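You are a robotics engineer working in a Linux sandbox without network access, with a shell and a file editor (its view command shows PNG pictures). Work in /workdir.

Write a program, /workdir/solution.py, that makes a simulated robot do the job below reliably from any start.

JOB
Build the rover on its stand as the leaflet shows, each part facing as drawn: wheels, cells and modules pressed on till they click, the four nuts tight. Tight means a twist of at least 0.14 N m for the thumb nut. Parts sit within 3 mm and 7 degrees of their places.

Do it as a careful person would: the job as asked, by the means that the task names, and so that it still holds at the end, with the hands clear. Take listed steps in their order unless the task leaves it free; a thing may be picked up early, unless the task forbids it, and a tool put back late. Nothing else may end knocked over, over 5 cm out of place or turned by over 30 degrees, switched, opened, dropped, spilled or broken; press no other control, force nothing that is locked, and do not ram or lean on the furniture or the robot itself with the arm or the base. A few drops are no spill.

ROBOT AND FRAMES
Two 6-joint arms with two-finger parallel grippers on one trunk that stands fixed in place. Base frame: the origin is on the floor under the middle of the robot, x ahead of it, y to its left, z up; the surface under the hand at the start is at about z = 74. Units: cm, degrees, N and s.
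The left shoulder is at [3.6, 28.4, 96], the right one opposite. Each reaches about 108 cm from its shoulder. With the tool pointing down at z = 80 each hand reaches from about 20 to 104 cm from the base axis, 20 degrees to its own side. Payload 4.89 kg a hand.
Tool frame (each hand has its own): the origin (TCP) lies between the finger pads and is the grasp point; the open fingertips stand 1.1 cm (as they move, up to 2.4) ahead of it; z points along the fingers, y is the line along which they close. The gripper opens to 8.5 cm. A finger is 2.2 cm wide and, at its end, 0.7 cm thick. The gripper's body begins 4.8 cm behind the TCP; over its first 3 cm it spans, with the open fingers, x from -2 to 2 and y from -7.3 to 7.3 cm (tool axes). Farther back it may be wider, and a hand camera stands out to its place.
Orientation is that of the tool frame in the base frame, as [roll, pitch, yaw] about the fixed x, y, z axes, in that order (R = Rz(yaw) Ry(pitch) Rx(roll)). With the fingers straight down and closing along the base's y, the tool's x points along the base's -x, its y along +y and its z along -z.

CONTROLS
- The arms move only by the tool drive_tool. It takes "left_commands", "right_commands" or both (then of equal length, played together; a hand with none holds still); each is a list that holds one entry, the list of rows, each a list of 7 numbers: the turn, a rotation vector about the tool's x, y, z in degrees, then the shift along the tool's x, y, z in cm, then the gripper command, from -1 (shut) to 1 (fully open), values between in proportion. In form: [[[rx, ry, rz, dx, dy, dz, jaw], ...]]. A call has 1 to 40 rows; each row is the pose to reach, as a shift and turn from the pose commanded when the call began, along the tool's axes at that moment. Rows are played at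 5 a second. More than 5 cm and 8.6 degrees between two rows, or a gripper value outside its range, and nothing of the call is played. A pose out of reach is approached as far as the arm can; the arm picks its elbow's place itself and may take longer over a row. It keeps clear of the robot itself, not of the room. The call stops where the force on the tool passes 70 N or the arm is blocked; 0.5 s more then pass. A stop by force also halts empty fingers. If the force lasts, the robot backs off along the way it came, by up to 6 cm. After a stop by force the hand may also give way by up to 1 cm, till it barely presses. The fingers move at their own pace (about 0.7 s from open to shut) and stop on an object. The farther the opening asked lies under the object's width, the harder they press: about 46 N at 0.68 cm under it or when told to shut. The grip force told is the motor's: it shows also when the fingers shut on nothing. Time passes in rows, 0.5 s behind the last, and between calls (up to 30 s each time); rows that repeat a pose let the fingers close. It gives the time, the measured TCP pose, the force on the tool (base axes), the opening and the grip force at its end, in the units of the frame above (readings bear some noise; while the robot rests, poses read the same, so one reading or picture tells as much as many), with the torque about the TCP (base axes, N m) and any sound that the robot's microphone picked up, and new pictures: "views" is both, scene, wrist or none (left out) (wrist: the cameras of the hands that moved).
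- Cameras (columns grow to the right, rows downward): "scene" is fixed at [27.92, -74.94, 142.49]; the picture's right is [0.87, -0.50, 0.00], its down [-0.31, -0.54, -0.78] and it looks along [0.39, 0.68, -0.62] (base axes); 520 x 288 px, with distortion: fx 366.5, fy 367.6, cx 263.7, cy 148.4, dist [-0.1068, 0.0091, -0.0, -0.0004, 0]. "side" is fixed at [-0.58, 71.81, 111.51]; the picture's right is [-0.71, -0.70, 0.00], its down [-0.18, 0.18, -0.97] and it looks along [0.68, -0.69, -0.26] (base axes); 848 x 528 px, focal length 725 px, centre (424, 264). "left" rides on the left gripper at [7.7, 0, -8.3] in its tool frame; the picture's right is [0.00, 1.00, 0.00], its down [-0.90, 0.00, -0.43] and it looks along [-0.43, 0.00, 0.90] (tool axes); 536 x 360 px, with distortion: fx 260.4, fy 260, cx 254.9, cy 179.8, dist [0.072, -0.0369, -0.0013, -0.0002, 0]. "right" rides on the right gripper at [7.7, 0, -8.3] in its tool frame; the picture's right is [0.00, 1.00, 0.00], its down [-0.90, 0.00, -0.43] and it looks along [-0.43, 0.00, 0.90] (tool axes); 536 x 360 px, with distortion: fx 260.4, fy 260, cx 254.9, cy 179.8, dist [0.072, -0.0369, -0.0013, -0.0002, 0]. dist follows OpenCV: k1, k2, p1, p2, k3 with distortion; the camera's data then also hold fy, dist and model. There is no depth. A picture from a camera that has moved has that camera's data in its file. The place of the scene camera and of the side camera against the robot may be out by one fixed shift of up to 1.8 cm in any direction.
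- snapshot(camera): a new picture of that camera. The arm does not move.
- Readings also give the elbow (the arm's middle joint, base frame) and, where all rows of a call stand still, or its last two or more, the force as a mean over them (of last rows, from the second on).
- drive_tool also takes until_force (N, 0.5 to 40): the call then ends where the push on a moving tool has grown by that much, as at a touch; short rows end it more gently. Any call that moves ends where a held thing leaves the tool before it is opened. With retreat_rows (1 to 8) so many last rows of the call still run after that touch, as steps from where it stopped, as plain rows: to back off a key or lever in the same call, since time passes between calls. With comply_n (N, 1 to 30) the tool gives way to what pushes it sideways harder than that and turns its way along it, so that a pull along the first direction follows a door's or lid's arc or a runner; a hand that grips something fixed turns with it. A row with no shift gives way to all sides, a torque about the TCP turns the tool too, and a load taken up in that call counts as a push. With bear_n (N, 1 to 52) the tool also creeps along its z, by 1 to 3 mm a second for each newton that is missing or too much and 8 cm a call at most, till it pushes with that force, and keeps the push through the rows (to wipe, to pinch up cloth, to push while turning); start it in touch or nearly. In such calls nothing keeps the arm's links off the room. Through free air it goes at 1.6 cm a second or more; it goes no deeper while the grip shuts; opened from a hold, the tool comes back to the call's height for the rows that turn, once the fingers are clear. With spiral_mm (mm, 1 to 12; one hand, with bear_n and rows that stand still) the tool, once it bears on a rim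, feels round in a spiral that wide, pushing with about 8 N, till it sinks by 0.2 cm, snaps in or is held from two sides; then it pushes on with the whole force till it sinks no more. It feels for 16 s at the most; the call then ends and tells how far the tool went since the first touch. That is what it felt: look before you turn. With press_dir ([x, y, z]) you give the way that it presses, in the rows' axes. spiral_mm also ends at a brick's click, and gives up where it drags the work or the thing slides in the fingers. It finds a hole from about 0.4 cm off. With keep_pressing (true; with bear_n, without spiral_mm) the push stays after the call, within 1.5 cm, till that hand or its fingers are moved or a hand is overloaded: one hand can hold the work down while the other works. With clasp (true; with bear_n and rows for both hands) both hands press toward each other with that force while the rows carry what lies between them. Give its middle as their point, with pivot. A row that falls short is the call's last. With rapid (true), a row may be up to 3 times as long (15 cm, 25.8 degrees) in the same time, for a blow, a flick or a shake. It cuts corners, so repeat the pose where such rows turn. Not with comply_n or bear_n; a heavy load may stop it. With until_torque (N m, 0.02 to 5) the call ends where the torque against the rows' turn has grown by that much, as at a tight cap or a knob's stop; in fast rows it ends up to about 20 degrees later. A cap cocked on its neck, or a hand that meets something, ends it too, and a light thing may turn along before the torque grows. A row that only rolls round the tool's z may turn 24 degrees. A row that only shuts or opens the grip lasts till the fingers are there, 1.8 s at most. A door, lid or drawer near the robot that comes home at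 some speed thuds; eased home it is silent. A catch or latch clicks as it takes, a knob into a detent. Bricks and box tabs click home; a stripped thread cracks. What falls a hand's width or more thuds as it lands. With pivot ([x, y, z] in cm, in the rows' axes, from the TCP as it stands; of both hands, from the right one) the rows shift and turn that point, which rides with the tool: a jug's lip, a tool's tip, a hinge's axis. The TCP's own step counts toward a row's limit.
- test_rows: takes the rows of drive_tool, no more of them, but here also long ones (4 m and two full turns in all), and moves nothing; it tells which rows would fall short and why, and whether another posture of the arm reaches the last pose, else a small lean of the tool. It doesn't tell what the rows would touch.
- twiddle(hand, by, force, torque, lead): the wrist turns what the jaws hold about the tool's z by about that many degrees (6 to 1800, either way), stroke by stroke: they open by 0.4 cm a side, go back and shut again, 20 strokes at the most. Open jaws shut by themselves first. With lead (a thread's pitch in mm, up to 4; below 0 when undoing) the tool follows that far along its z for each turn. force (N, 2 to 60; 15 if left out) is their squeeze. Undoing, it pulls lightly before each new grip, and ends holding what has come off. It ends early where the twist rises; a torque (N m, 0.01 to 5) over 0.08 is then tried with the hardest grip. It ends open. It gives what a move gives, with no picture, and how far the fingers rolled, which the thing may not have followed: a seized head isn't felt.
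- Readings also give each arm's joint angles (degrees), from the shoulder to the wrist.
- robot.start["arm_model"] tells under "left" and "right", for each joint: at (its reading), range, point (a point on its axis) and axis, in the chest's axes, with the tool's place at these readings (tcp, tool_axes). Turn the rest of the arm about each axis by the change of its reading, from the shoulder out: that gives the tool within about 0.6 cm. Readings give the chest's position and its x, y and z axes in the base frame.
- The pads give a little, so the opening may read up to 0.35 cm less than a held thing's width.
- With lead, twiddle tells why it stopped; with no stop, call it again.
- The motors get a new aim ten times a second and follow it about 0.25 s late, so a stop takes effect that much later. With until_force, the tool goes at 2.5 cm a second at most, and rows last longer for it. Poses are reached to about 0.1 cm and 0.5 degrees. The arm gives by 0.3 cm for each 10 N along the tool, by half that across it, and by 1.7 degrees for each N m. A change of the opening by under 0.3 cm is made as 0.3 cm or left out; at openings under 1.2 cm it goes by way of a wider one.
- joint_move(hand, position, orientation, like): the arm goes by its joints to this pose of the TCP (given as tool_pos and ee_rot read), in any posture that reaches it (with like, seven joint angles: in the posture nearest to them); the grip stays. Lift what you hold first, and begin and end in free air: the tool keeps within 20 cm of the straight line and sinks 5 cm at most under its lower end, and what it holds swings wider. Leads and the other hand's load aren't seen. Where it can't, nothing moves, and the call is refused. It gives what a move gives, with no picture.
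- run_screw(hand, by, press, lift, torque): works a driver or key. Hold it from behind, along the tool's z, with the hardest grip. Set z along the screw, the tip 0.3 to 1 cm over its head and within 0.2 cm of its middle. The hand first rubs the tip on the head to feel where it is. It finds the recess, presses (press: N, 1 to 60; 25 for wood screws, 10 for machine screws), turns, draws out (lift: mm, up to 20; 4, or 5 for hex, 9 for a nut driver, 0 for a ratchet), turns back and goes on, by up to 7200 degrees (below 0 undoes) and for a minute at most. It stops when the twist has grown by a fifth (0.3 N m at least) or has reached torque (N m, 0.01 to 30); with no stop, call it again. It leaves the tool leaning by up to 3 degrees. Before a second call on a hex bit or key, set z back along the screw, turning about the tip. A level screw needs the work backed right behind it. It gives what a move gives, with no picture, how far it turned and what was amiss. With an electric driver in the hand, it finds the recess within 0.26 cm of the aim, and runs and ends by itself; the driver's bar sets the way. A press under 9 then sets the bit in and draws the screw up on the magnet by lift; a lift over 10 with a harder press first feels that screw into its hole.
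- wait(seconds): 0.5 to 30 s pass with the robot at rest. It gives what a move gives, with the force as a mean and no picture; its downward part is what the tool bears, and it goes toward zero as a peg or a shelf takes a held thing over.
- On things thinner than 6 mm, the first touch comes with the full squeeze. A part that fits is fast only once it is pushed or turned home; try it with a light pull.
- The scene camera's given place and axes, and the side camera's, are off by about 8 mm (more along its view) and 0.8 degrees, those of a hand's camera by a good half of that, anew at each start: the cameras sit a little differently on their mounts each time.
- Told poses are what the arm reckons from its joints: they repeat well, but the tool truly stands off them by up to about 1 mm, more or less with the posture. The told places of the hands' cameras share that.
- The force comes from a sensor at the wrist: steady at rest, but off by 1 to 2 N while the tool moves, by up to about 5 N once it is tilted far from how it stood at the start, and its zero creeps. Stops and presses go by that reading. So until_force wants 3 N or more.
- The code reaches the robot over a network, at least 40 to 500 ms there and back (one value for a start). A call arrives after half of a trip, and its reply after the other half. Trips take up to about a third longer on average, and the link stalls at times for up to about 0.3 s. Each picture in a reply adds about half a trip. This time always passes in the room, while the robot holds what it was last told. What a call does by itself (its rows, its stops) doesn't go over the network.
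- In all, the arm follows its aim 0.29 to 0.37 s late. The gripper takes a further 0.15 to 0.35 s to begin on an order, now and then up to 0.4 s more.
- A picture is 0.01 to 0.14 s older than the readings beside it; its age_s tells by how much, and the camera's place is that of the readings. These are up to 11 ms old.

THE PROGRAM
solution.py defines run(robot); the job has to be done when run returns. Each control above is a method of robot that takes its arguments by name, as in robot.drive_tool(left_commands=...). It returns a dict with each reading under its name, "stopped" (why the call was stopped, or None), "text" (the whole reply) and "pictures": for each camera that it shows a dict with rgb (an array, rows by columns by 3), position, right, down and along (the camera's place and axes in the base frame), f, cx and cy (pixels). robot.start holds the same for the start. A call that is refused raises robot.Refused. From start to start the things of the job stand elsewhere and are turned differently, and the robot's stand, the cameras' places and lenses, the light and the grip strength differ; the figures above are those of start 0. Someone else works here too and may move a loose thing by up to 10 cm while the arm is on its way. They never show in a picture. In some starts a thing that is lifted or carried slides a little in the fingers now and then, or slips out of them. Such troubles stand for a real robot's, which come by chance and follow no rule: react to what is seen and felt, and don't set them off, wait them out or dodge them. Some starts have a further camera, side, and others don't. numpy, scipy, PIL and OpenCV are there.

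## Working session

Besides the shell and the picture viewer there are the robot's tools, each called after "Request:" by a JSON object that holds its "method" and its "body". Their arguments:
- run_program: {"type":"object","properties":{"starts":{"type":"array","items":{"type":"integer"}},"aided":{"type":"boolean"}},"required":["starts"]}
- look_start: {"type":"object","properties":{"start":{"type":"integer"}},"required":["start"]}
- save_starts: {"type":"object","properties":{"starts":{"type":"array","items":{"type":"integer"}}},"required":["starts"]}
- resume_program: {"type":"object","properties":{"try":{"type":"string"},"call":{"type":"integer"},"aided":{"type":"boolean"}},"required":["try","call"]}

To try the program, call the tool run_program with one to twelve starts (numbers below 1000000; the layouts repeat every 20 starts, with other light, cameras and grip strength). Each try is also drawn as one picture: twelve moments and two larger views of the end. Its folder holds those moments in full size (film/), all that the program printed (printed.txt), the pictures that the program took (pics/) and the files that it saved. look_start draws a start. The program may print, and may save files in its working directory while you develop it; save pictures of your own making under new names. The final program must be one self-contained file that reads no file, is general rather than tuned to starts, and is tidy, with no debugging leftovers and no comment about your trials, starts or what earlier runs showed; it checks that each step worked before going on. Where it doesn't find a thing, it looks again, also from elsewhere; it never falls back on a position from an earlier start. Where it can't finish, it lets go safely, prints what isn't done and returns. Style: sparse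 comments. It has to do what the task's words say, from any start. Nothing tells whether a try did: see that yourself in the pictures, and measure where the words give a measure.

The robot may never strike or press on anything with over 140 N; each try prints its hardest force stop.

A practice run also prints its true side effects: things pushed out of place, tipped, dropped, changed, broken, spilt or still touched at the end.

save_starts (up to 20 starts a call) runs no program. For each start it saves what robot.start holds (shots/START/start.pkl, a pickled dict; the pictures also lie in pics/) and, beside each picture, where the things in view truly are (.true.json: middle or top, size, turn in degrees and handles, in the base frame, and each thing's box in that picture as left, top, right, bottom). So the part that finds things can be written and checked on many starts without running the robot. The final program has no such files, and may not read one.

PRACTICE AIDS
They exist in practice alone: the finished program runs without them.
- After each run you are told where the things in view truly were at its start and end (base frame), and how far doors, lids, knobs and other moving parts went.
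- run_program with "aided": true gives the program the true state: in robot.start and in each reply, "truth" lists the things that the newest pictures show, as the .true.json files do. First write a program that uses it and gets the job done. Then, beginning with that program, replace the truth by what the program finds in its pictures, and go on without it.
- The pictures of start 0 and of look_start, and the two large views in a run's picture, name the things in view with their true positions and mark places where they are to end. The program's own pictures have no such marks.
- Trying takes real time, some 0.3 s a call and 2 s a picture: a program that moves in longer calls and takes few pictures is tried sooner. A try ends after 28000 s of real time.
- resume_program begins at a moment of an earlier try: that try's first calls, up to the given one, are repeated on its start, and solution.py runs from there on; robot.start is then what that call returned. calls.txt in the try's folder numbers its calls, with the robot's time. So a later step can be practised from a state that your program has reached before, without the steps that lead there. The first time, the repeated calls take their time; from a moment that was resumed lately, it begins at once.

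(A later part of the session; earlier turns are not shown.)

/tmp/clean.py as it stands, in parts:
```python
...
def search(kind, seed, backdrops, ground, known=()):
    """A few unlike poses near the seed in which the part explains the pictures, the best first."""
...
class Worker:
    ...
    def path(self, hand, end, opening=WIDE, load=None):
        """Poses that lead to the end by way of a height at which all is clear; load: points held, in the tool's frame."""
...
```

Request:
{"method": "run_program", "body": {"starts": [113,114,115,116,117,118,119,120,121,122,123,124]}}

```text
start 113: the program ran to its end; ended at 2005 s after 654 calls; force stops 0; side effects: none; picture: runs/031_start113/film.png
truly, at the start (base frame, cm): rover motor middle [50.3, 12.4, 75.2], turned -26.0 degrees; rover motor middle [53.3, -9.5, 75.2], turned 171.0 degrees; deck spacer middle [64.0, 34.6, 75.8], turned 73.0 degrees; deck spacer middle [74.7, 26.2, 75.8], turned 90.0 degrees; deck spacer middle [70.8, 31.1, 75.8], turned 80.0 degrees; deck spacer middle [51.9, 22.9, 75.8], turned 105.0 degrees; rover deck middle [65.5, -37.5, 75.4], turned -72.0 degrees; rover wheel middle [51.2, 31.4, 77.2], turned 0.0 degrees; rover wheel middle [51.2, -15.4, 77.2], turned 180.0 degrees; rover cell middle [58.8, 40.2, 74.9], turned -75.0 degrees; rover cell middle [77.7, 35.9, 74.9], turned -165.0 degrees; thumb nut middle [59.8, -3.1, 74.6], turned 81.0 degrees; thumb nut middle [47.3, 3.7, 74.6], turned -102.0 degrees; thumb nut middle [54.5, -4.6, 74.6], turned 173.0 degrees; thumb nut middle [47.4, -20.5, 74.6], turned -83.0 degrees; control board middle [77.0, -12.9, 75.4], turned 37.0 degrees
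truly, at the end (base frame, cm): rover motor middle [68.5, 13.4, 77.8], turned 91.0 degrees; rover motor middle [68.7, 2.6, 77.8], turned 91.0 degrees; deck spacer middle [73.4, 3.4, 78.4], turned 74.0 degrees; deck spacer middle [56.9, 3.9, 78.4], turned 105.0 degrees; deck spacer middle [73.4, 12.6, 78.4], turned 80.0 degrees; deck spacer middle [56.8, 11.8, 78.4], turned 96.0 degrees; rover deck middle [65.0, 7.9, 81.6], turned -90.0 degrees; rover wheel middle [66.4, 15.3, 77.7], turned 33.0 degrees; rover wheel middle [66.6, 0.6, 77.7], turned 153.0 degrees; rover cell middle [59.4, 7.9, 77.8], turned -89.0 degrees; rover cell middle [62.6, 7.9, 77.7], turned -90.0 degrees; thumb nut middle [73.4, 12.6, 81.2], turned 133.0 degrees; thumb nut middle [56.8, 11.8, 81.2], turned -104.0 degrees; thumb nut middle [73.5, 3.4, 81.2], turned 153.0 degrees; thumb nut middle [56.8, 3.8, 81.2], turned -87.0 degrees; control board middle [69.8, 8.0, 81.9], turned -90.0 degrees
sonar: it does not go in
The rover is built.

start 114: the program ran to its end; ended at 1940 s after 577 calls; force stops 0; side effects: none; picture: runs/031_start114/film.png
truly, at the start (base frame, cm): rover motor middle [44.7, 18.9, 75.2], turned 1.0 degrees; rover motor middle [42.8, -0.8, 75.2], turned 164.0 degrees; deck spacer middle [60.7, 47.7, 75.8], turned -117.0 degrees; deck spacer middle [61.6, 42.9, 75.8], turned -92.0 degrees; deck spacer middle [80.9, 44.8, 75.8], turned 3.0 degrees; deck spacer middle [64.8, 43.5, 75.8], turned 119.0 degrees; rover deck middle [69.3, -30.2, 75.4], turned -175.0 degrees; rover wheel middle [46.2, 36.4, 77.2], turned 0.0 degrees; rover wheel middle [46.2, -10.4, 77.2], turned 180.0 degrees; rover cell middle [43.4, 43.7, 74.9], turned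 -169.0 degrees; rover cell middle [68.4, 27.6, 74.9], turned -148.0 degrees; thumb nut middle [41.8, 7.1, 74.6], turned 91.0 degrees; thumb nut middle [52.3, 3.9, 74.6], turned 8.0 degrees; thumb nut middle [43.2, 12.6, 74.6], turned -169.0 degrees; thumb nut middle [48.1, -34.1, 74.6], turned -8.0 degrees; control board middle [75.5, 29.9, 75.2], turned 85.0 degrees
truly, at the end (base frame, cm): rover motor middle [63.6, 18.4, 77.8], turned 90.0 degrees; rover motor middle [63.7, 7.5, 77.8], turned 90.0 degrees; deck spacer middle [51.9, 16.9, 78.4], turned -146.0 degrees; deck spacer middle [51.9, 8.9, 78.4], turned -93.0 degrees; deck spacer middle [68.5, 17.5, 78.4], turned -12.0 degrees; deck spacer middle [68.4, 8.3, 78.4], turned 107.0 degrees; rover deck middle [60.0, 12.9, 81.6], turned -90.0 degrees; rover wheel middle [61.5, 20.3, 77.7], turned 30.0 degrees; rover wheel middle [61.6, 5.6, 77.7], turned 149.0 degrees; rover cell middle [54.4, 13.0, 77.7], turned -91.0 degrees; rover cell middle [57.6, 13.0, 77.7], turned -91.0 degrees; thumb nut middle [51.8, 9.0, 81.2], turned 61.0 degrees; thumb nut middle [68.4, 17.6, 81.2], turned 68.0 degrees; thumb nut middle [51.8, 17.0, 81.2], turned -173.0 degrees; thumb nut middle [68.4, 8.4, 81.2], turned 22.0 degrees; control board middle [64.9, 12.9, 81.9], turned -90.0 degrees
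The rover is built.

start 115: the program ran to its end; ended at 2139 s after 706 calls; force stops 0; side effects: none; picture: runs/031_start115/film.png
truly, at the start (base frame, cm): rover motor middle [41.5, 35.5, 75.2], turned 4.0 degrees; rover motor middle [41.8, 7.2, 75.2], turned 178.0 degrees; deck spacer middle [38.2, 13.3, 75.8], turned 109.0 degrees; deck spacer middle [36.6, 22.9, 75.8], turned 56.0 degrees; deck spacer middle [64.2, 52.5, 75.8], turned -120.0 degrees; deck spacer middle [34.1, 34.9, 75.8], turned 102.0 degrees; rover deck middle [69.2, -20.0, 75.4], turned 35.0 degrees; rover wheel middle [41.2, 41.4, 77.2], turned 0.0 degrees; rover wheel middle [41.2, -5.4, 77.2], turned 180.0 degrees; rover cell middle [67.2, 48.0, 74.9], turned 170.0 degrees; rover cell middle [55.1, 28.7, 74.9], turned -133.0 degrees; thumb nut middle [53.9, -26.0, 74.6], turned 174.0 degrees; thumb nut middle [53.5, -31.1, 74.6], turned -10.0 degrees; thumb nut middle [39.9, -17.2, 74.6], turned -75.0 degrees; thumb nut middle [71.1, -5.0, 74.6], turned 1.0 degrees; control board middle [68.6, 2.8, 75.2], turned 161.0 degrees
truly, at the end (base frame, cm): rover motor middle [58.6, 23.4, 77.8], turned 90.0 degrees; rover motor middle [58.6, 12.5, 77.8], turned 90.0 degrees; deck spacer middle [46.8, 13.9, 78.4], turned 97.0 degrees; deck spacer middle [46.8, 21.9, 78.4], turned 56.0 degrees; deck spacer middle [63.4, 22.5, 78.4], turned -150.0 degrees; deck spacer middle [63.4, 13.3, 78.4], turned 12.0 degrees; rover deck middle [55.0, 17.9, 81.6], turned -90.0 degrees; rover wheel middle [56.5, 25.3, 77.7], turned 27.0 degrees; rover wheel middle [56.5, 10.6, 77.7], turned 152.0 degrees; rover cell middle [49.4, 18.0, 77.7], turned -90.0 degrees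; thumb nut middle [46.8, 22.0, 81.2], turned -158.0 degrees; thumb nut middle [63.4, 22.6, 81.2], turned 12.0 degrees; thumb nut middle [46.8, 14.0, 81.2], turned -54.0 degrees; thumb nut middle [63.4, 13.4, 81.2], turned 2.0 degrees; control board middle [59.8, 18.0, 81.9], turned -90.0 degrees; motor driver middle [60.5, 18.9, 83.6], turned -90.0 degrees
cell: the held thing left the tool
sonar: the held thing left the tool
The rover is built.

start 116: the program ran to its end; ended at 2518 s after 722 calls; force stops 0; side effects: none; picture: runs/031_start116/film.png
truly, at the start (base frame, cm): rover motor middle [57.6, 23.9, 75.2], turned 28.0 degrees; rover motor middle [53.8, 1.0, 75.2], turned 180.0 degrees; deck spacer middle [70.3, 41.0, 75.8], turned -48.0 degrees; deck spacer middle [80.2, 44.4, 75.8], turned -14.0 degrees; deck spacer middle [66.5, 45.1, 75.8], turned 167.0 degrees; deck spacer middle [77.5, 30.9, 75.8], turned -136.0 degrees; rover deck middle [78.3, -21.3, 75.4], turned -90.0 degrees; rover wheel middle [56.2, 36.4, 77.2], turned 0.0 degrees; rover wheel middle [56.2, -10.4, 77.2], turned 180.0 degrees; rover cell middle [66.2, 23.4, 74.9], turned -3.0 degrees; rover cell middle [80.2, 36.8, 74.9], turned 164.0 degrees; thumb nut middle [59.9, -20.0, 74.6], turned -47.0 degrees; thumb nut middle [63.1, -38.5, 74.6], turned -119.0 degrees; thumb nut middle [63.2, -32.1, 74.6], turned -2.0 degrees; thumb nut middle [54.2, -30.8, 74.6], turned 96.0 degrees; control board middle [71.1, 2.3, 75.3], turned -40.0 degrees
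truly, at the end (base frame, cm): rover motor middle [73.6, 18.4, 77.8], turned 90.0 degrees; rover motor middle [73.7, 7.6, 77.8], turned 90.0 degrees; deck spacer middle [61.8, 8.9, 78.4], turned -47.0 degrees; deck spacer middle [78.4, 17.6, 78.4], turned -27.0 degrees; deck spacer middle [78.5, 8.5, 78.4], turned 158.0 degrees; deck spacer middle [61.8, 16.9, 78.4], turned -150.0 degrees; rover deck middle [70.1, 13.0, 81.6], turned -90.0 degrees; rover wheel middle [71.5, 20.3, 77.7], turned 27.0 degrees; rover wheel middle [71.6, 5.7, 77.7], turned 148.0 degrees; rover cell middle [67.6, 13.0, 77.8], turned -90.0 degrees; rover cell middle [64.4, 12.9, 77.7], turned -90.0 degrees; thumb nut middle [61.9, 8.9, 81.2], turned -38.0 degrees; thumb nut middle [61.8, 16.9, 81.2], turned -90.0 degrees; thumb nut middle [78.5, 8.5, 81.2], turned 5.0 degrees; thumb nut middle [78.4, 17.7, 81.2], turned 120.0 degrees; control board middle [74.9, 13.0, 81.9], turned -90.0 degrees
deck: the held thing left the tool
nut: the held thing left the tool
driver: the held thing left the tool
The rover is built.

start 117: the program ran to its end; ended at 2129 s after 685 calls; force stops 0; side effects: none; picture: runs/031_start117/film.png
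truly, at the start (base frame, cm): rover motor middle [47.9, 22.8, 75.2], turned 10.0 degrees; rover motor middle [47.6, 1.5, 75.2], turned 168.0 degrees; deck spacer middle [64.4, 38.0, 75.8], turned -27.0 degrees; deck spacer middle [73.0, 17.3, 75.8], turned -66.0 degrees; deck spacer middle [84.7, 41.0, 75.8], turned 61.0 degrees; deck spacer middle [73.2, 25.2, 75.8], turned 169.0 degrees; rover deck middle [83.7, -26.1, 75.4], turned 12.0 degrees; rover wheel middle [51.2, 31.4, 77.2], turned 0.0 degrees; rover wheel middle [51.2, -15.4, 77.2], turned 180.0 degrees; rover cell middle [75.5, 32.4, 74.9], turned 64.0 degrees; rover cell middle [50.7, 43.8, 74.9], turned 95.0 degrees; thumb nut middle [50.8, 13.9, 74.6], turned -166.0 degrees; thumb nut middle [69.0, -1.2, 74.6], turned -60.0 degrees; thumb nut middle [77.6, -1.3, 74.6], turned -102.0 degrees; thumb nut middle [52.1, -6.0, 74.6], turned 118.0 degrees; control board middle [79.1, 16.8, 75.2], turned 109.0 degrees
truly, at the end (base frame, cm): rover motor middle [68.6, 13.4, 77.8], turned 90.0 degrees; rover motor middle [68.7, 2.6, 77.8], turned 90.0 degrees; deck spacer middle [56.9, 4.0, 78.4], turned -25.0 degrees; deck spacer middle [73.4, 3.5, 78.4], turned -111.0 degrees; deck spacer middle [73.4, 12.6, 78.4], turned 78.0 degrees; deck spacer middle [56.8, 12.0, 78.4], turned 153.0 degrees; rover deck middle [65.0, 8.0, 81.6], turned -90.0 degrees; rover wheel middle [66.5, 15.3, 77.7], turned 32.0 degrees; rover wheel middle [66.6, 0.6, 77.7], turned 153.0 degrees; rover cell middle [62.6, 8.0, 77.8], turned -89.0 degrees; rover cell middle [59.4, 8.0, 77.7], turned -90.0 degrees; thumb nut middle [56.8, 11.9, 81.2], turned -172.0 degrees; thumb nut middle [73.4, 12.6, 81.2], turned -123.0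 degrees; thumb nut middle [73.5, 3.4, 81.2], turned -114.0 degrees; thumb nut middle [56.9, 3.9, 81.2], turned 98.0 degrees; control board middle [69.8, 8.0, 81.9], turned -90.0 degrees
cell: the held thing left the tool
The rover is built.

start 118: the program ran to its end; ended at 1929 s after 610 calls; force stops 0; side effects: none; picture: runs/031_start118/film.png
truly, at the start (base frame, cm): rover motor middle [58.1, 18.8, 75.2], turned -9.0 degrees; rover motor middle [58.9, -13.0, 75.2], turned 163.0 degrees; deck spacer middle [66.2, 30.6, 75.8], turned 152.0 degrees; deck spacer middle [90.1, 34.1, 75.8], turned 90.0 degrees; deck spacer middle [80.6, 31.8, 75.8], turned -99.0 degrees; deck spacer middle [80.0, 39.3, 75.8], turned 103.0 degrees; rover deck middle [68.9, -38.5, 75.4], turned 92.0 degrees; rover wheel middle [56.2, 26.4, 77.2], turned 0.0 degrees; rover wheel middle [56.2, -20.4, 77.2], turned -180.0 degrees; rover cell middle [55.5, 10.5, 74.9], turned 29.0 degrees; rover cell middle [58.3, 37.8, 74.9], turned -79.0 degrees; thumb nut middle [57.8, -28.0, 74.6], turned -97.0 degrees; thumb nut middle [53.7, -35.2, 74.6], turned -12.0 degrees; thumb nut middle [48.8, -10.9, 74.6], turned -33.0 degrees; thumb nut middle [63.8, -26.2, 74.6], turned 64.0 degrees; control board middle [83.6, -25.5, 75.2], turned 150.0 degrees
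truly, at the end (base frame, cm): rover motor middle [73.6, 8.4, 77.8], turned 90.0 degrees; rover motor middle [73.7, -2.4, 77.8], turned 90.0 degrees; deck spacer middle [61.8, 6.9, 78.4], turned 144.0 degrees; deck spacer middle [78.4, 7.7, 78.4], turned 90.0 degrees; deck spacer middle [61.9, -1.1, 78.4], turned -84.0 degrees; deck spacer middle [78.5, -1.6, 78.4], turned 89.0 degrees; rover deck middle [70.0, 3.0, 81.6], turned -90.0 degrees; rover wheel middle [71.5, 10.3, 77.7], turned 29.0 degrees; rover wheel middle [71.6, -4.4, 77.7], turned 148.0 degrees; rover cell middle [64.4, 2.9, 77.7], turned -89.0 degrees; rover cell middle [67.6, 3.0, 77.8], turned -90.0 degrees; thumb nut middle [61.8, 6.9, 81.2], turned -84.0 degrees; thumb nut middle [78.4, 7.6, 81.2], turned 16.0 degrees; thumb nut middle [61.9, -1.1, 81.2], turned -32.0 degrees; thumb nut middle [78.5, -1.6, 81.2], turned 64.0 degrees; control board middle [74.9, 3.0, 81.9], turned -90.0 degrees
The rover is built.

start 119: the program ran to its end; ended at 2059 s after 630 calls; force stops 0; side effects: none; picture: runs/031_start119/film.png
truly, at the start (base frame, cm): rover motor middle [54.3, 10.9, 75.2], turned 32.0 degrees; rover motor middle [53.6, -11.9, 75.2], turned -175.0 degrees; deck spacer middle [65.4, 14.2, 75.8], turned -53.0 degrees; deck spacer middle [86.3, -14.5, 75.8], turned -157.0 degrees; deck spacer middle [84.6, 20.9, 75.8], turned -166.0 degrees; deck spacer middle [60.0, 41.7, 75.8], turned -22.0 degrees; rover deck middle [73.6, -31.0, 75.4], turned -94.0 degrees; rover wheel middle [56.2, 26.4, 77.2], turned 0.0 degrees; rover wheel middle [56.2, -20.4, 77.2], turned -180.0 degrees; rover cell middle [71.5, 12.7, 74.9], turned 5.0 degrees; rover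 cell middle [65.7, 22.2, 75.3], turned 27.0 degrees; thumb nut middle [88.2, -22.0, 74.6], turned 43.0 degrees; thumb nut middle [60.7, -9.9, 74.6], turned 115.0 degrees; thumb nut middle [56.7, -42.1, 74.6], turned 71.0 degrees; thumb nut middle [53.9, -30.4, 74.6], turned -165.0 degrees; control board middle [85.1, 0.5, 75.2], turned -31.0 degrees
truly, at the end (base frame, cm): rover motor middle [73.7, 8.4, 77.8], turned 90.0 degrees; rover motor middle [73.6, -2.4, 77.8], turned 90.0 degrees; deck spacer middle [61.9, 7.0, 78.4], turned -69.0 degrees; deck spacer middle [61.9, -0.9, 78.4], turned -141.0 degrees; deck spacer middle [78.5, 7.6, 78.4], turned -166.0 degrees; deck spacer middle [78.5, -1.6, 78.4], turned -36.0 degrees; rover deck middle [70.1, 3.0, 81.6], turned -90.0 degrees; rover wheel middle [71.6, 10.4, 77.7], turned 27.0 degrees; rover wheel middle [71.5, -4.3, 77.7], turned 151.0 degrees; rover cell middle [67.6, 3.0, 77.8], turned -90.0 degrees; rover cell middle [64.4, 3.1, 77.7], turned -90.0 degrees; thumb nut middle [78.4, -1.6, 81.2], turned 42.0 degrees; thumb nut middle [61.8, -0.9, 81.2], turned 116.0 degrees; thumb nut middle [78.5, 7.6, 81.2], turned 96.0 degrees; thumb nut middle [61.9, 7.1, 81.2], turned -152.0 degrees; control board middle [74.9, 2.9, 81.9], turned -90.0 degrees
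sonar: the sonar is not where it was
The rover is built.

start 120: the program ran to its end; ended at 1978 s after 601 calls; force stops 0; side effects: none; picture: runs/031_start120/film.png
truly, at the start (base frame, cm): rover motor middle [58.1, 20.7, 75.2], turned 15.0 degrees; rover motor middle [52.8, -8.2, 75.2], turned 167.0 degrees; deck spacer middle [60.0, 37.2, 75.8], turned -160.0 degrees; deck spacer middle [51.5, 17.1, 75.8], turned -116.0 degrees; deck spacer middle [67.5, 19.6, 75.8], turned 91.0 degrees; deck spacer middle [78.8, 17.1, 75.8], turned 75.0 degrees; rover deck middle [85.9, -32.7, 75.4], turned 103.0 degrees; rover wheel middle [56.2, 31.4, 77.2], turned 0.0 degrees; rover wheel middle [56.2, -15.4, 77.2], turned 180.0 degrees; rover cell middle [69.9, 39.4, 74.9], turned -122.0 degrees; rover cell middle [87.5, 38.0, 74.9], turned 92.0 degrees; thumb nut middle [49.3, -19.0, 74.6], turned 22.0 degrees; thumb nut middle [64.1, -22.8, 74.6], turned -64.0 degrees; thumb nut middle [55.7, 1.8, 74.6], turned -54.0 degrees; thumb nut middle [53.4, -29.0, 74.6], turned -16.0 degrees; control board middle [54.2, 8.2, 75.2], turned -25.0 degrees
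truly, at the end (base frame, cm): rover motor middle [73.6, 13.4, 77.8], turned 90.0 degrees; rover motor middle [73.6, 2.5, 77.8], turned 90.0 degrees; deck spacer middle [78.3, 3.3, 78.4], turned -175.0 degrees; deck spacer middle [61.8, 4.0, 78.4], turned -131.0 degrees; deck spacer middle [61.8, 12.0, 78.4], turned 91.0 degrees; deck spacer middle [78.5, 12.6, 78.4], turned 29.0 degrees; rover deck middle [70.0, 8.0, 81.6], turned -90.0 degrees; rover wheel middle [71.5, 15.3, 77.7], turned 25.0 degrees; rover wheel middle [71.5, 0.6, 77.7], turned 153.0 degrees; rover cell middle [64.4, 8.0, 77.7], turned -91.0 degrees; rover cell middle [67.6, 8.0, 77.7], turned -90.0 degrees; thumb nut middle [61.8, 12.0, 81.2], turned 37.0 degrees; thumb nut middle [78.4, 12.5, 81.2], turned -54.0 degrees; thumb nut middle [61.8, 4.0, 81.2], turned -71.0 degrees; thumb nut middle [78.4, 3.3, 81.2], turned -9.0 degrees; control board middle [74.8, 8.0, 81.9], turned -90.0 degrees
The rover is built.

start 121: the program ran to its end; ended at 2002 s after 623 calls; force stops 0; side effects: none; picture: runs/031_start121/film.png
truly, at the start (base frame, cm): rover motor middle [47.4, 18.9, 75.2], turned -14.0 degrees; rover motor middle [45.8, -9.1, 75.2], turned 155.0 degrees; deck spacer middle [44.6, 9.5, 75.8], turned 155.0 degrees; deck spacer middle [40.5, 9.1, 75.8], turned -122.0 degrees; deck spacer middle [76.4, 31.0, 75.8], turned 95.0 degrees; deck spacer middle [48.9, 13.0, 75.8], turned -114.0 degrees; rover deck middle [71.5, -33.5, 75.4], turned -80.0 degrees; rover wheel middle [46.2, 26.4, 77.2], turned 0.0 degrees; rover wheel middle [46.2, -20.4, 77.2], turned 180.0 degrees; rover cell middle [58.1, 42.1, 74.9], turned 139.0 degrees; rover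 cell middle [67.4, 14.7, 74.9], turned -22.0 degrees; thumb nut middle [53.8, -34.0, 74.6], turned 171.0 degrees; thumb nut middle [44.8, -0.5, 74.6], turned -3.0 degrees; thumb nut middle [53.2, -6.7, 74.6], turned -87.0 degrees; thumb nut middle [62.6, -47.4, 74.6], turned -97.0 degrees; control board middle [76.6, 17.6, 75.2], turned 7.0 degrees
truly, at the end (base frame, cm): rover motor middle [63.6, 8.4, 77.8], turned 90.0 degrees; rover motor middle [63.7, -2.4, 77.8], turned 90.0 degrees; deck spacer middle [51.8, 7.0, 78.4], turned 155.0 degrees; deck spacer middle [68.5, -1.5, 78.4], turned -166.0 degrees; deck spacer middle [68.4, 7.7, 78.4], turned 96.0 degrees; deck spacer middle [51.8, -1.0, 78.4], turned -142.0 degrees; rover deck middle [60.1, 3.0, 81.6], turned -89.0 degrees; rover wheel middle [61.5, 10.4, 77.7], turned 31.0 degrees; rover wheel middle [61.6, -4.3, 77.7], turned 152.0 degrees; rover cell middle [57.6, 3.0, 77.7], turned -90.0 degrees; rover cell middle [54.4, 3.0, 77.8], turned -90.0 degrees; thumb nut middle [68.5, -1.5, 81.2], turned 168.0 degrees; thumb nut middle [51.9, -1.0, 81.2], turned -20.0 degrees; thumb nut middle [51.8, 7.0, 81.2], turned -61.0 degrees; thumb nut middle [68.4, 7.7, 81.2], turned -70.0 degrees; control board middle [64.9, 3.0, 81.9], turned -90.0 degrees
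The rover is built.

start 122: the program ran to its end; ended at 2228 s after 672 calls; force stops 0; side effects: none; picture: runs/031_start122/film.png
truly, at the start (base frame, cm): rover motor middle [44.1, 10.4, 75.2], turned -29.0 degrees; rover motor middle [39.5, -17.6, 75.2], turned 161.0 degrees; deck spacer middle [67.9, 14.2, 75.8], turned -118.0 degrees; deck spacer middle [64.3, 20.3, 75.8], turned -50.0 degrees; deck spacer middle [42.1, 2.7, 75.8], turned -95.0 degrees; deck spacer middle [57.5, 8.2, 75.8], turned -28.0 degrees; rover deck middle [50.4, -46.6, 75.4], turned -110.0 degrees; rover wheel middle [41.2, 21.4, 77.2], turned 0.0 degrees; rover wheel middle [41.2, -25.4, 77.2], turned -180.0 degrees; rover cell middle [82.7, 27.2, 74.9], turned 72.0 degrees; rover cell middle [70.3, 28.8, 74.9], turned 89.0 degrees; thumb nut middle [47.2, -14.1, 74.6], turned 124.0 degrees; thumb nut middle [36.0, -50.1, 74.6], turned -82.0 degrees; thumb nut middle [71.0, -20.1, 74.6], turned 141.0 degrees; thumb nut middle [34.5, -41.7, 74.6], turned 151.0 degrees; control board middle [38.9, -8.5, 75.2], turned 15.0 degrees
truly, at the end (base frame, cm): rover motor middle [58.6, 3.4, 77.8], turned 90.0 degrees; rover motor middle [58.6, -7.4, 77.8], turned 90.0 degrees; deck spacer middle [63.5, -6.5, 78.4], turned 9.0 degrees; deck spacer middle [63.4, 2.6, 78.4], turned -33.0 degrees; deck spacer middle [46.8, 1.9, 78.4], turned -98.0 degrees; deck spacer middle [46.8, -6.1, 78.4], turned -57.0 degrees; rover deck middle [55.1, -2.1, 81.6], turned -90.0 degrees; rover wheel middle [56.5, 5.3, 77.7], turned 14.0 degrees; rover wheel middle [56.5, -9.4, 77.7], turned 152.0 degrees; rover cell middle [49.4, -2.0, 77.7], turned -90.0 degrees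; rover cell middle [52.6, -2.0, 77.7], turned -91.0 degrees; thumb nut middle [46.8, -6.1, 81.2], turned 106.0 degrees; thumb nut middle [46.8, 1.9, 81.2], turned -33.0 degrees; thumb nut middle [63.4, -6.6, 81.2], turned 132.0 degrees; thumb nut middle [63.4, 2.6, 81.2], turned 177.0 degrees; control board middle [59.9, -2.1, 81.9], turned -90.0 degrees
spacer: the held thing left the tool
spacer: it is not in its place
spacer: the spacer is not where it was
The rover is built.

start 123: the program ran to its end; ended at 2303 s after 631 calls; force stops 0; side effects: none; picture: runs/031_start123/film.png
truly, at the start (base frame, cm): rover motor middle [42.7, 27.3, 75.2], turned 5.0 degrees; rover motor middle [37.8, -2.4, 75.2], turned 165.0 degrees; deck spacer middle [58.9, 24.7, 75.8], turned 147.0 degrees; deck spacer middle [63.0, 22.2, 75.8], turned 148.0 degrees; deck spacer middle [52.3, 21.6, 75.8], turned -3.0 degrees; deck spacer middle [69.9, 17.0, 75.8], turned -122.0 degrees; rover deck middle [67.4, -31.5, 75.4], turned 169.0 degrees; rover wheel middle [41.2, 36.4, 77.2], turned 0.0 degrees; rover wheel middle [41.2, -10.4, 77.2], turned 180.0 degrees; rover cell middle [49.6, 45.7, 74.9], turned 89.0 degrees; rover cell middle [61.0, 40.5, 74.9], turned -86.0 degrees; thumb nut middle [69.3, 9.2, 74.6], turned 84.0 degrees; thumb nut middle [44.6, -17.5, 74.6], turned 54.0 degrees; thumb nut middle [39.1, -33.9, 74.6], turned -50.0 degrees; thumb nut middle [42.0, -28.0, 74.6], turned 122.0 degrees; control board middle [62.2, -4.3, 75.7], turned -90.0 degrees
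truly, at the end (base frame, cm): rover motor middle [58.6, 18.4, 77.8], turned 90.0 degrees; rover motor middle [58.6, 7.6, 77.8], turned 90.0 degrees; deck spacer middle [46.9, 9.0, 78.4], turned 133.0 degrees; deck spacer middle [63.4, 17.7, 78.4], turned 105.0 degrees; deck spacer middle [63.5, 8.4, 78.4], turned -4.0 degrees; deck spacer middle [46.8, 17.0, 78.4], turned -126.0 degrees; rover deck middle [55.0, 13.0, 81.6], turned -90.0 degrees; rover wheel middle [56.5, 5.6, 77.7], turned -152.0 degrees; rover wheel middle [56.5, 20.3, 77.7], turned -168.0 degrees; rover cell middle [49.4, 13.0, 77.7], turned -89.0 degrees; rover cell middle [52.6, 13.0, 77.8], turned -89.0 degrees; thumb nut middle [63.4, 8.4, 81.2], turned 66.0 degrees; thumb nut middle [46.8, 8.9, 81.2], turned 52.0 degrees; thumb nut middle [63.4, 17.6, 81.2], turned -27.0 degrees; thumb nut middle [46.8, 16.9, 81.2], turned 154.0 degrees; control board middle [59.8, 12.9, 81.9], turned -90.0 degrees
The rover is built.

start 124: the program ran to its end; ended at 2244 s after 677 calls; force stops 0; side effects: none; picture: runs/031_start124/film.png
truly, at the start (base frame, cm): rover motor middle [38.9, 16.7, 75.2], turned 7.0 degrees; rover motor middle [40.9, 2.1, 75.2], turned 154.0 degrees; deck spacer middle [53.4, 22.6, 75.8], turned -112.0 degrees; deck spacer middle [53.4, 4.2, 75.8], turned -85.0 degrees; deck spacer middle [34.2, 26.0, 75.8], turned 175.0 degrees; deck spacer middle [57.5, 22.2, 75.8], turned 119.0 degrees; rover deck middle [69.6, -22.6, 75.4], turned 149.0 degrees; rover wheel middle [41.2, 36.4, 77.2], turned 0.0 degrees; rover wheel middle [41.2, -10.4, 77.2], turned 180.0 degrees; rover cell middle [71.5, 17.8, 74.9], turned 49.0 degrees; rover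 cell middle [69.5, 42.3, 74.9], turned -67.0 degrees; thumb nut middle [36.9, -34.5, 74.6], turned -113.0 degrees; thumb nut middle [53.4, -20.1, 74.6], turned -11.0 degrees; thumb nut middle [37.1, 10.2, 74.6], turned -42.0 degrees; thumb nut middle [47.1, -14.0, 74.6], turned 93.0 degrees; control board middle [49.9, -29.6, 75.2], turned 18.0 degrees
truly, at the end (base frame, cm): rover motor middle [58.6, 18.5, 77.8], turned 90.0 degrees; rover motor middle [58.6, 7.6, 77.8], turned 90.0 degrees; deck spacer middle [63.4, 17.7, 78.4], turned -99.0 degrees; deck spacer middle [46.8, 9.1, 78.4], turned -73.0 degrees; deck spacer middle [63.3, 8.4, 78.4], turned 112.0 degrees; deck spacer middle [46.8, 17.1, 78.4], turned 55.0 degrees; rover deck middle [55.0, 13.1, 81.6], turned -90.0 degrees; rover wheel middle [56.5, 5.7, 77.7], turned -165.0 degrees; rover wheel middle [56.5, 20.4, 77.7], turned -26.0 degrees; rover cell middle [52.6, 13.1, 77.8], turned -90.0 degrees; rover cell middle [49.4, 13.1, 77.8], turned -90.0 degrees; thumb nut middle [63.4, 17.6, 81.2], turned -91.0 degrees; thumb nut middle [46.8, 17.1, 81.2], turned 6.0 degrees; thumb nut middle [46.8, 9.1, 81.2], turned -56.0 degrees; thumb nut middle [63.4, 8.4, 81.2], turned 104.0 degrees; control board middle [59.8, 13.0, 81.9], turned -91.0 degrees
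deck: the held thing left the tool
The rover is built.
```

```bash
cd /workdir; cmp solution.py /tmp/solution_clean_031.py && echo same; ls runs/031_start115 runs/031_start115/film; ls runs/031_start115/pics | tail -12; head -5 runs/031_start115/calls.txt; tail -5 runs/031_start115/calls.txt; cat dev/mont.py
```

```text
same
runs/031_start115:
calls.txt
film
film.png
pics
printed.txt
solution.py

runs/031_start115/film:
00_0s.png
01_36s.png
02_122s.png
03_187s.png
04_294s.png
05_413s.png
06_644s.png
07_946s.png
08_1234s.png
09_1473s.png
10_1858s.png
11_2139s.png
744_left.json
744_left.png
746_left.json
746_left.png
749_left.json
749_left.png
752_left.json
752_left.png
761_left.json
761_left.png
763_left.json
763_left.png
1 2.3 s drive_tool
2 5.7 s drive_tool
3 9.0 s drive_tool
4 9.0 s snapshot
5 11.0 s drive_tool
702 2127.4 s snapshot
703 2132.0 s drive_tool
704 2134.9 s drive_tool
705 2136.5 s drive_tool
706 2139.4 s drive_tool
import sys, cv2, numpy as np
def mont(files, out, cols=2, scale=1.5, flip=False, crop=None):
    ims=[]
    for f in files:
        i=cv2.imread(f) if isinstance(f,str) else f
        if crop: i=i[crop[1]:crop[3],crop[0]:crop[2]]
        if flip: i=i[::-1,::-1]
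        i=cv2.resize(i,None,fx=scale,fy=scale,interpolation=cv2.INTER_CUBIC)
        if isinstance(f,str): cv2.putText(i,f.split('/')[-1][:-4],(4,16),0,0.55,(0,255,255),2)
        ims.append(i)
    h=max(i.shape[0] for i in ims); w=max(i.shape[1] for i in ims)
    ims=[cv2.copyMakeBorder(i,0,h-i.shape[0],0,w-i.shape[1],0) for i in ims]
    while len(ims)%cols: ims.append(np.zeros_like(ims[0]))
    cv2.imwrite(out,np.vstack([np.hstack(ims[k:k+cols]) for k in range(0,len(ims),cols)]))
if __name__=='__main__':
    import argparse
    a=argparse.ArgumentParser(); a.add_argument('files',nargs='+'); a.add_argument('-o',default='/workdir/pics/m.png'); a.add_argument('-c',type=int,default=2); a.add_argument('-s',type=float,default=1.5); a.add_argument('-f',action='store_true'); a.add_argument('--crop',type=int,nargs=4)
    n=a.parse_args(); mont(n.files,n.o,n.c,n.s,n.f,n.crop)
```

View /workdir/runs/031_start115/film.png

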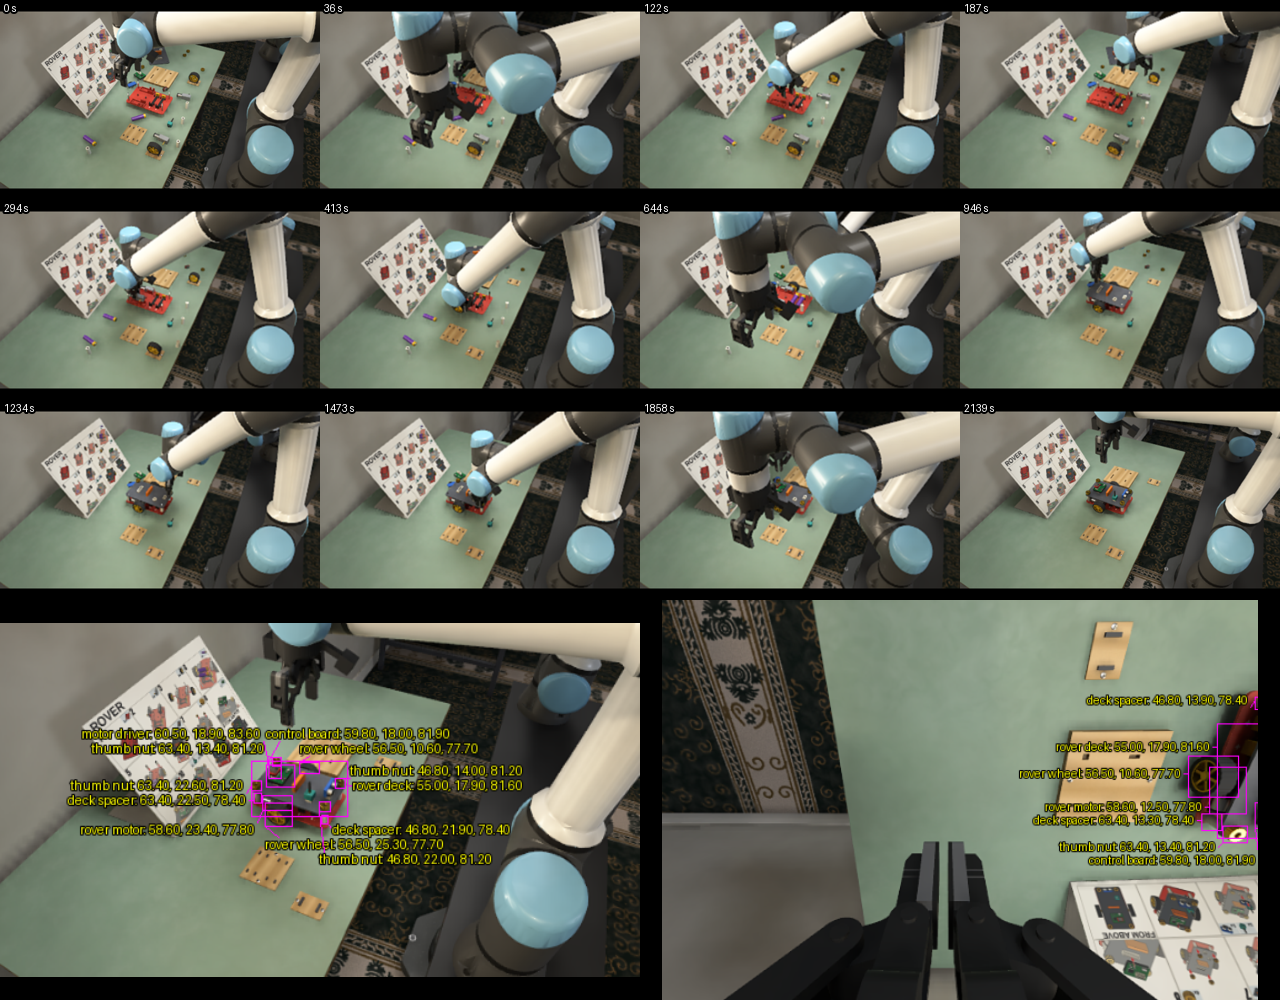

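```bash
cd /workdir; cat runs/031_start115/pics/763_left.json; echo; cat > /tmp/endviews.py <<'E'
import sys, json, glob, re, numpy as np, cv2
sys.path.insert(0,'/workdir/dev')
from mont import mont
centre={113:(65,8),114:(60,13),115:(55,18),116:(70,13),117:(65,8),118:(70,3),119:(70,3),120:(70,8),121:(60,3),122:(55,-2),123:(55,13),124:(55,13)}
def views(s):
    fs=glob.glob(f'/workdir/runs/031_start{s}/pics/*.json')
    fs=[f for f in fs if re.search(r'\d+_(left|right)\.json',f)]
    fs.sort(key=lambda f:int(re.search(r'(\d+)_(left|right)',f).group(1)))
    return fs
def proj(j,p):
    d=np.array(p)-np.array(j['position']); z=d@np.array(j['along'])
    f=j.get('f',j.get('fx'))
    return np.array([j['cx']+f*d@np.array(j['right'])/z, j['cy']+f*d@np.array(j['down'])/z]), z
if __name__=='__main__':
    for s in centre:
        fs=views(s); print(s,len(fs),[f.split('/')[-1][:-5] for f in fs[-6:]])
E
python3 /tmp/endviews.py; cat runs/031_start115/printed.txt
```

```text
{"position": [43.36, 21.04, 98.68], "right": [-0.001, 1.0, -0.0013], "down": [0.9055, 0.0015, 0.4244], "along": [0.4244, -0.0007, -0.9055], "f": 260.4, "cx": 254.9, "cy": 179.8, "fy": 260.0, "dist": [0.072, -0.0369, -0.0013, -0.0002, 0], "model": "radial", "age_s": 0.032}
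113 196 ['690_right', '692_right', '695_right', '698_right', '709_right', '711_right']
114 176 ['614_left', '616_left', '619_left', '622_left', '631_left', '633_left']
115 217 ['744_left', '746_left', '749_left', '752_left', '761_left', '763_left']
116 223 ['764_left', '766_left', '769_left', '772_left', '781_left', '783_left']
117 210 ['724_right', '726_right', '729_right', '732_right', '743_right', '745_right']
118 184 ['646_right', '648_right', '651_right', '654_right', '664_right', '666_right']
119 191 ['667_right', '669_right', '672_right', '675_right', '685_right', '687_right']
120 178 ['636_right', '638_right', '641_right', '644_right', '654_right', '656_right']
121 186 ['660_right', '662_right', '665_right', '668_right', '678_right', '680_right']
122 199 ['711_right', '713_right', '716_right', '719_right', '730_right', '732_right']
123 191 ['670_left', '672_left', '675_left', '678_left', '688_left', '690_left']
124 207 ['715_left', '717_left', '720_left', '723_left', '733_left', '735_left']
cell: the held thing left the tool
sonar: the held thing left the tool
The rover is built.
```

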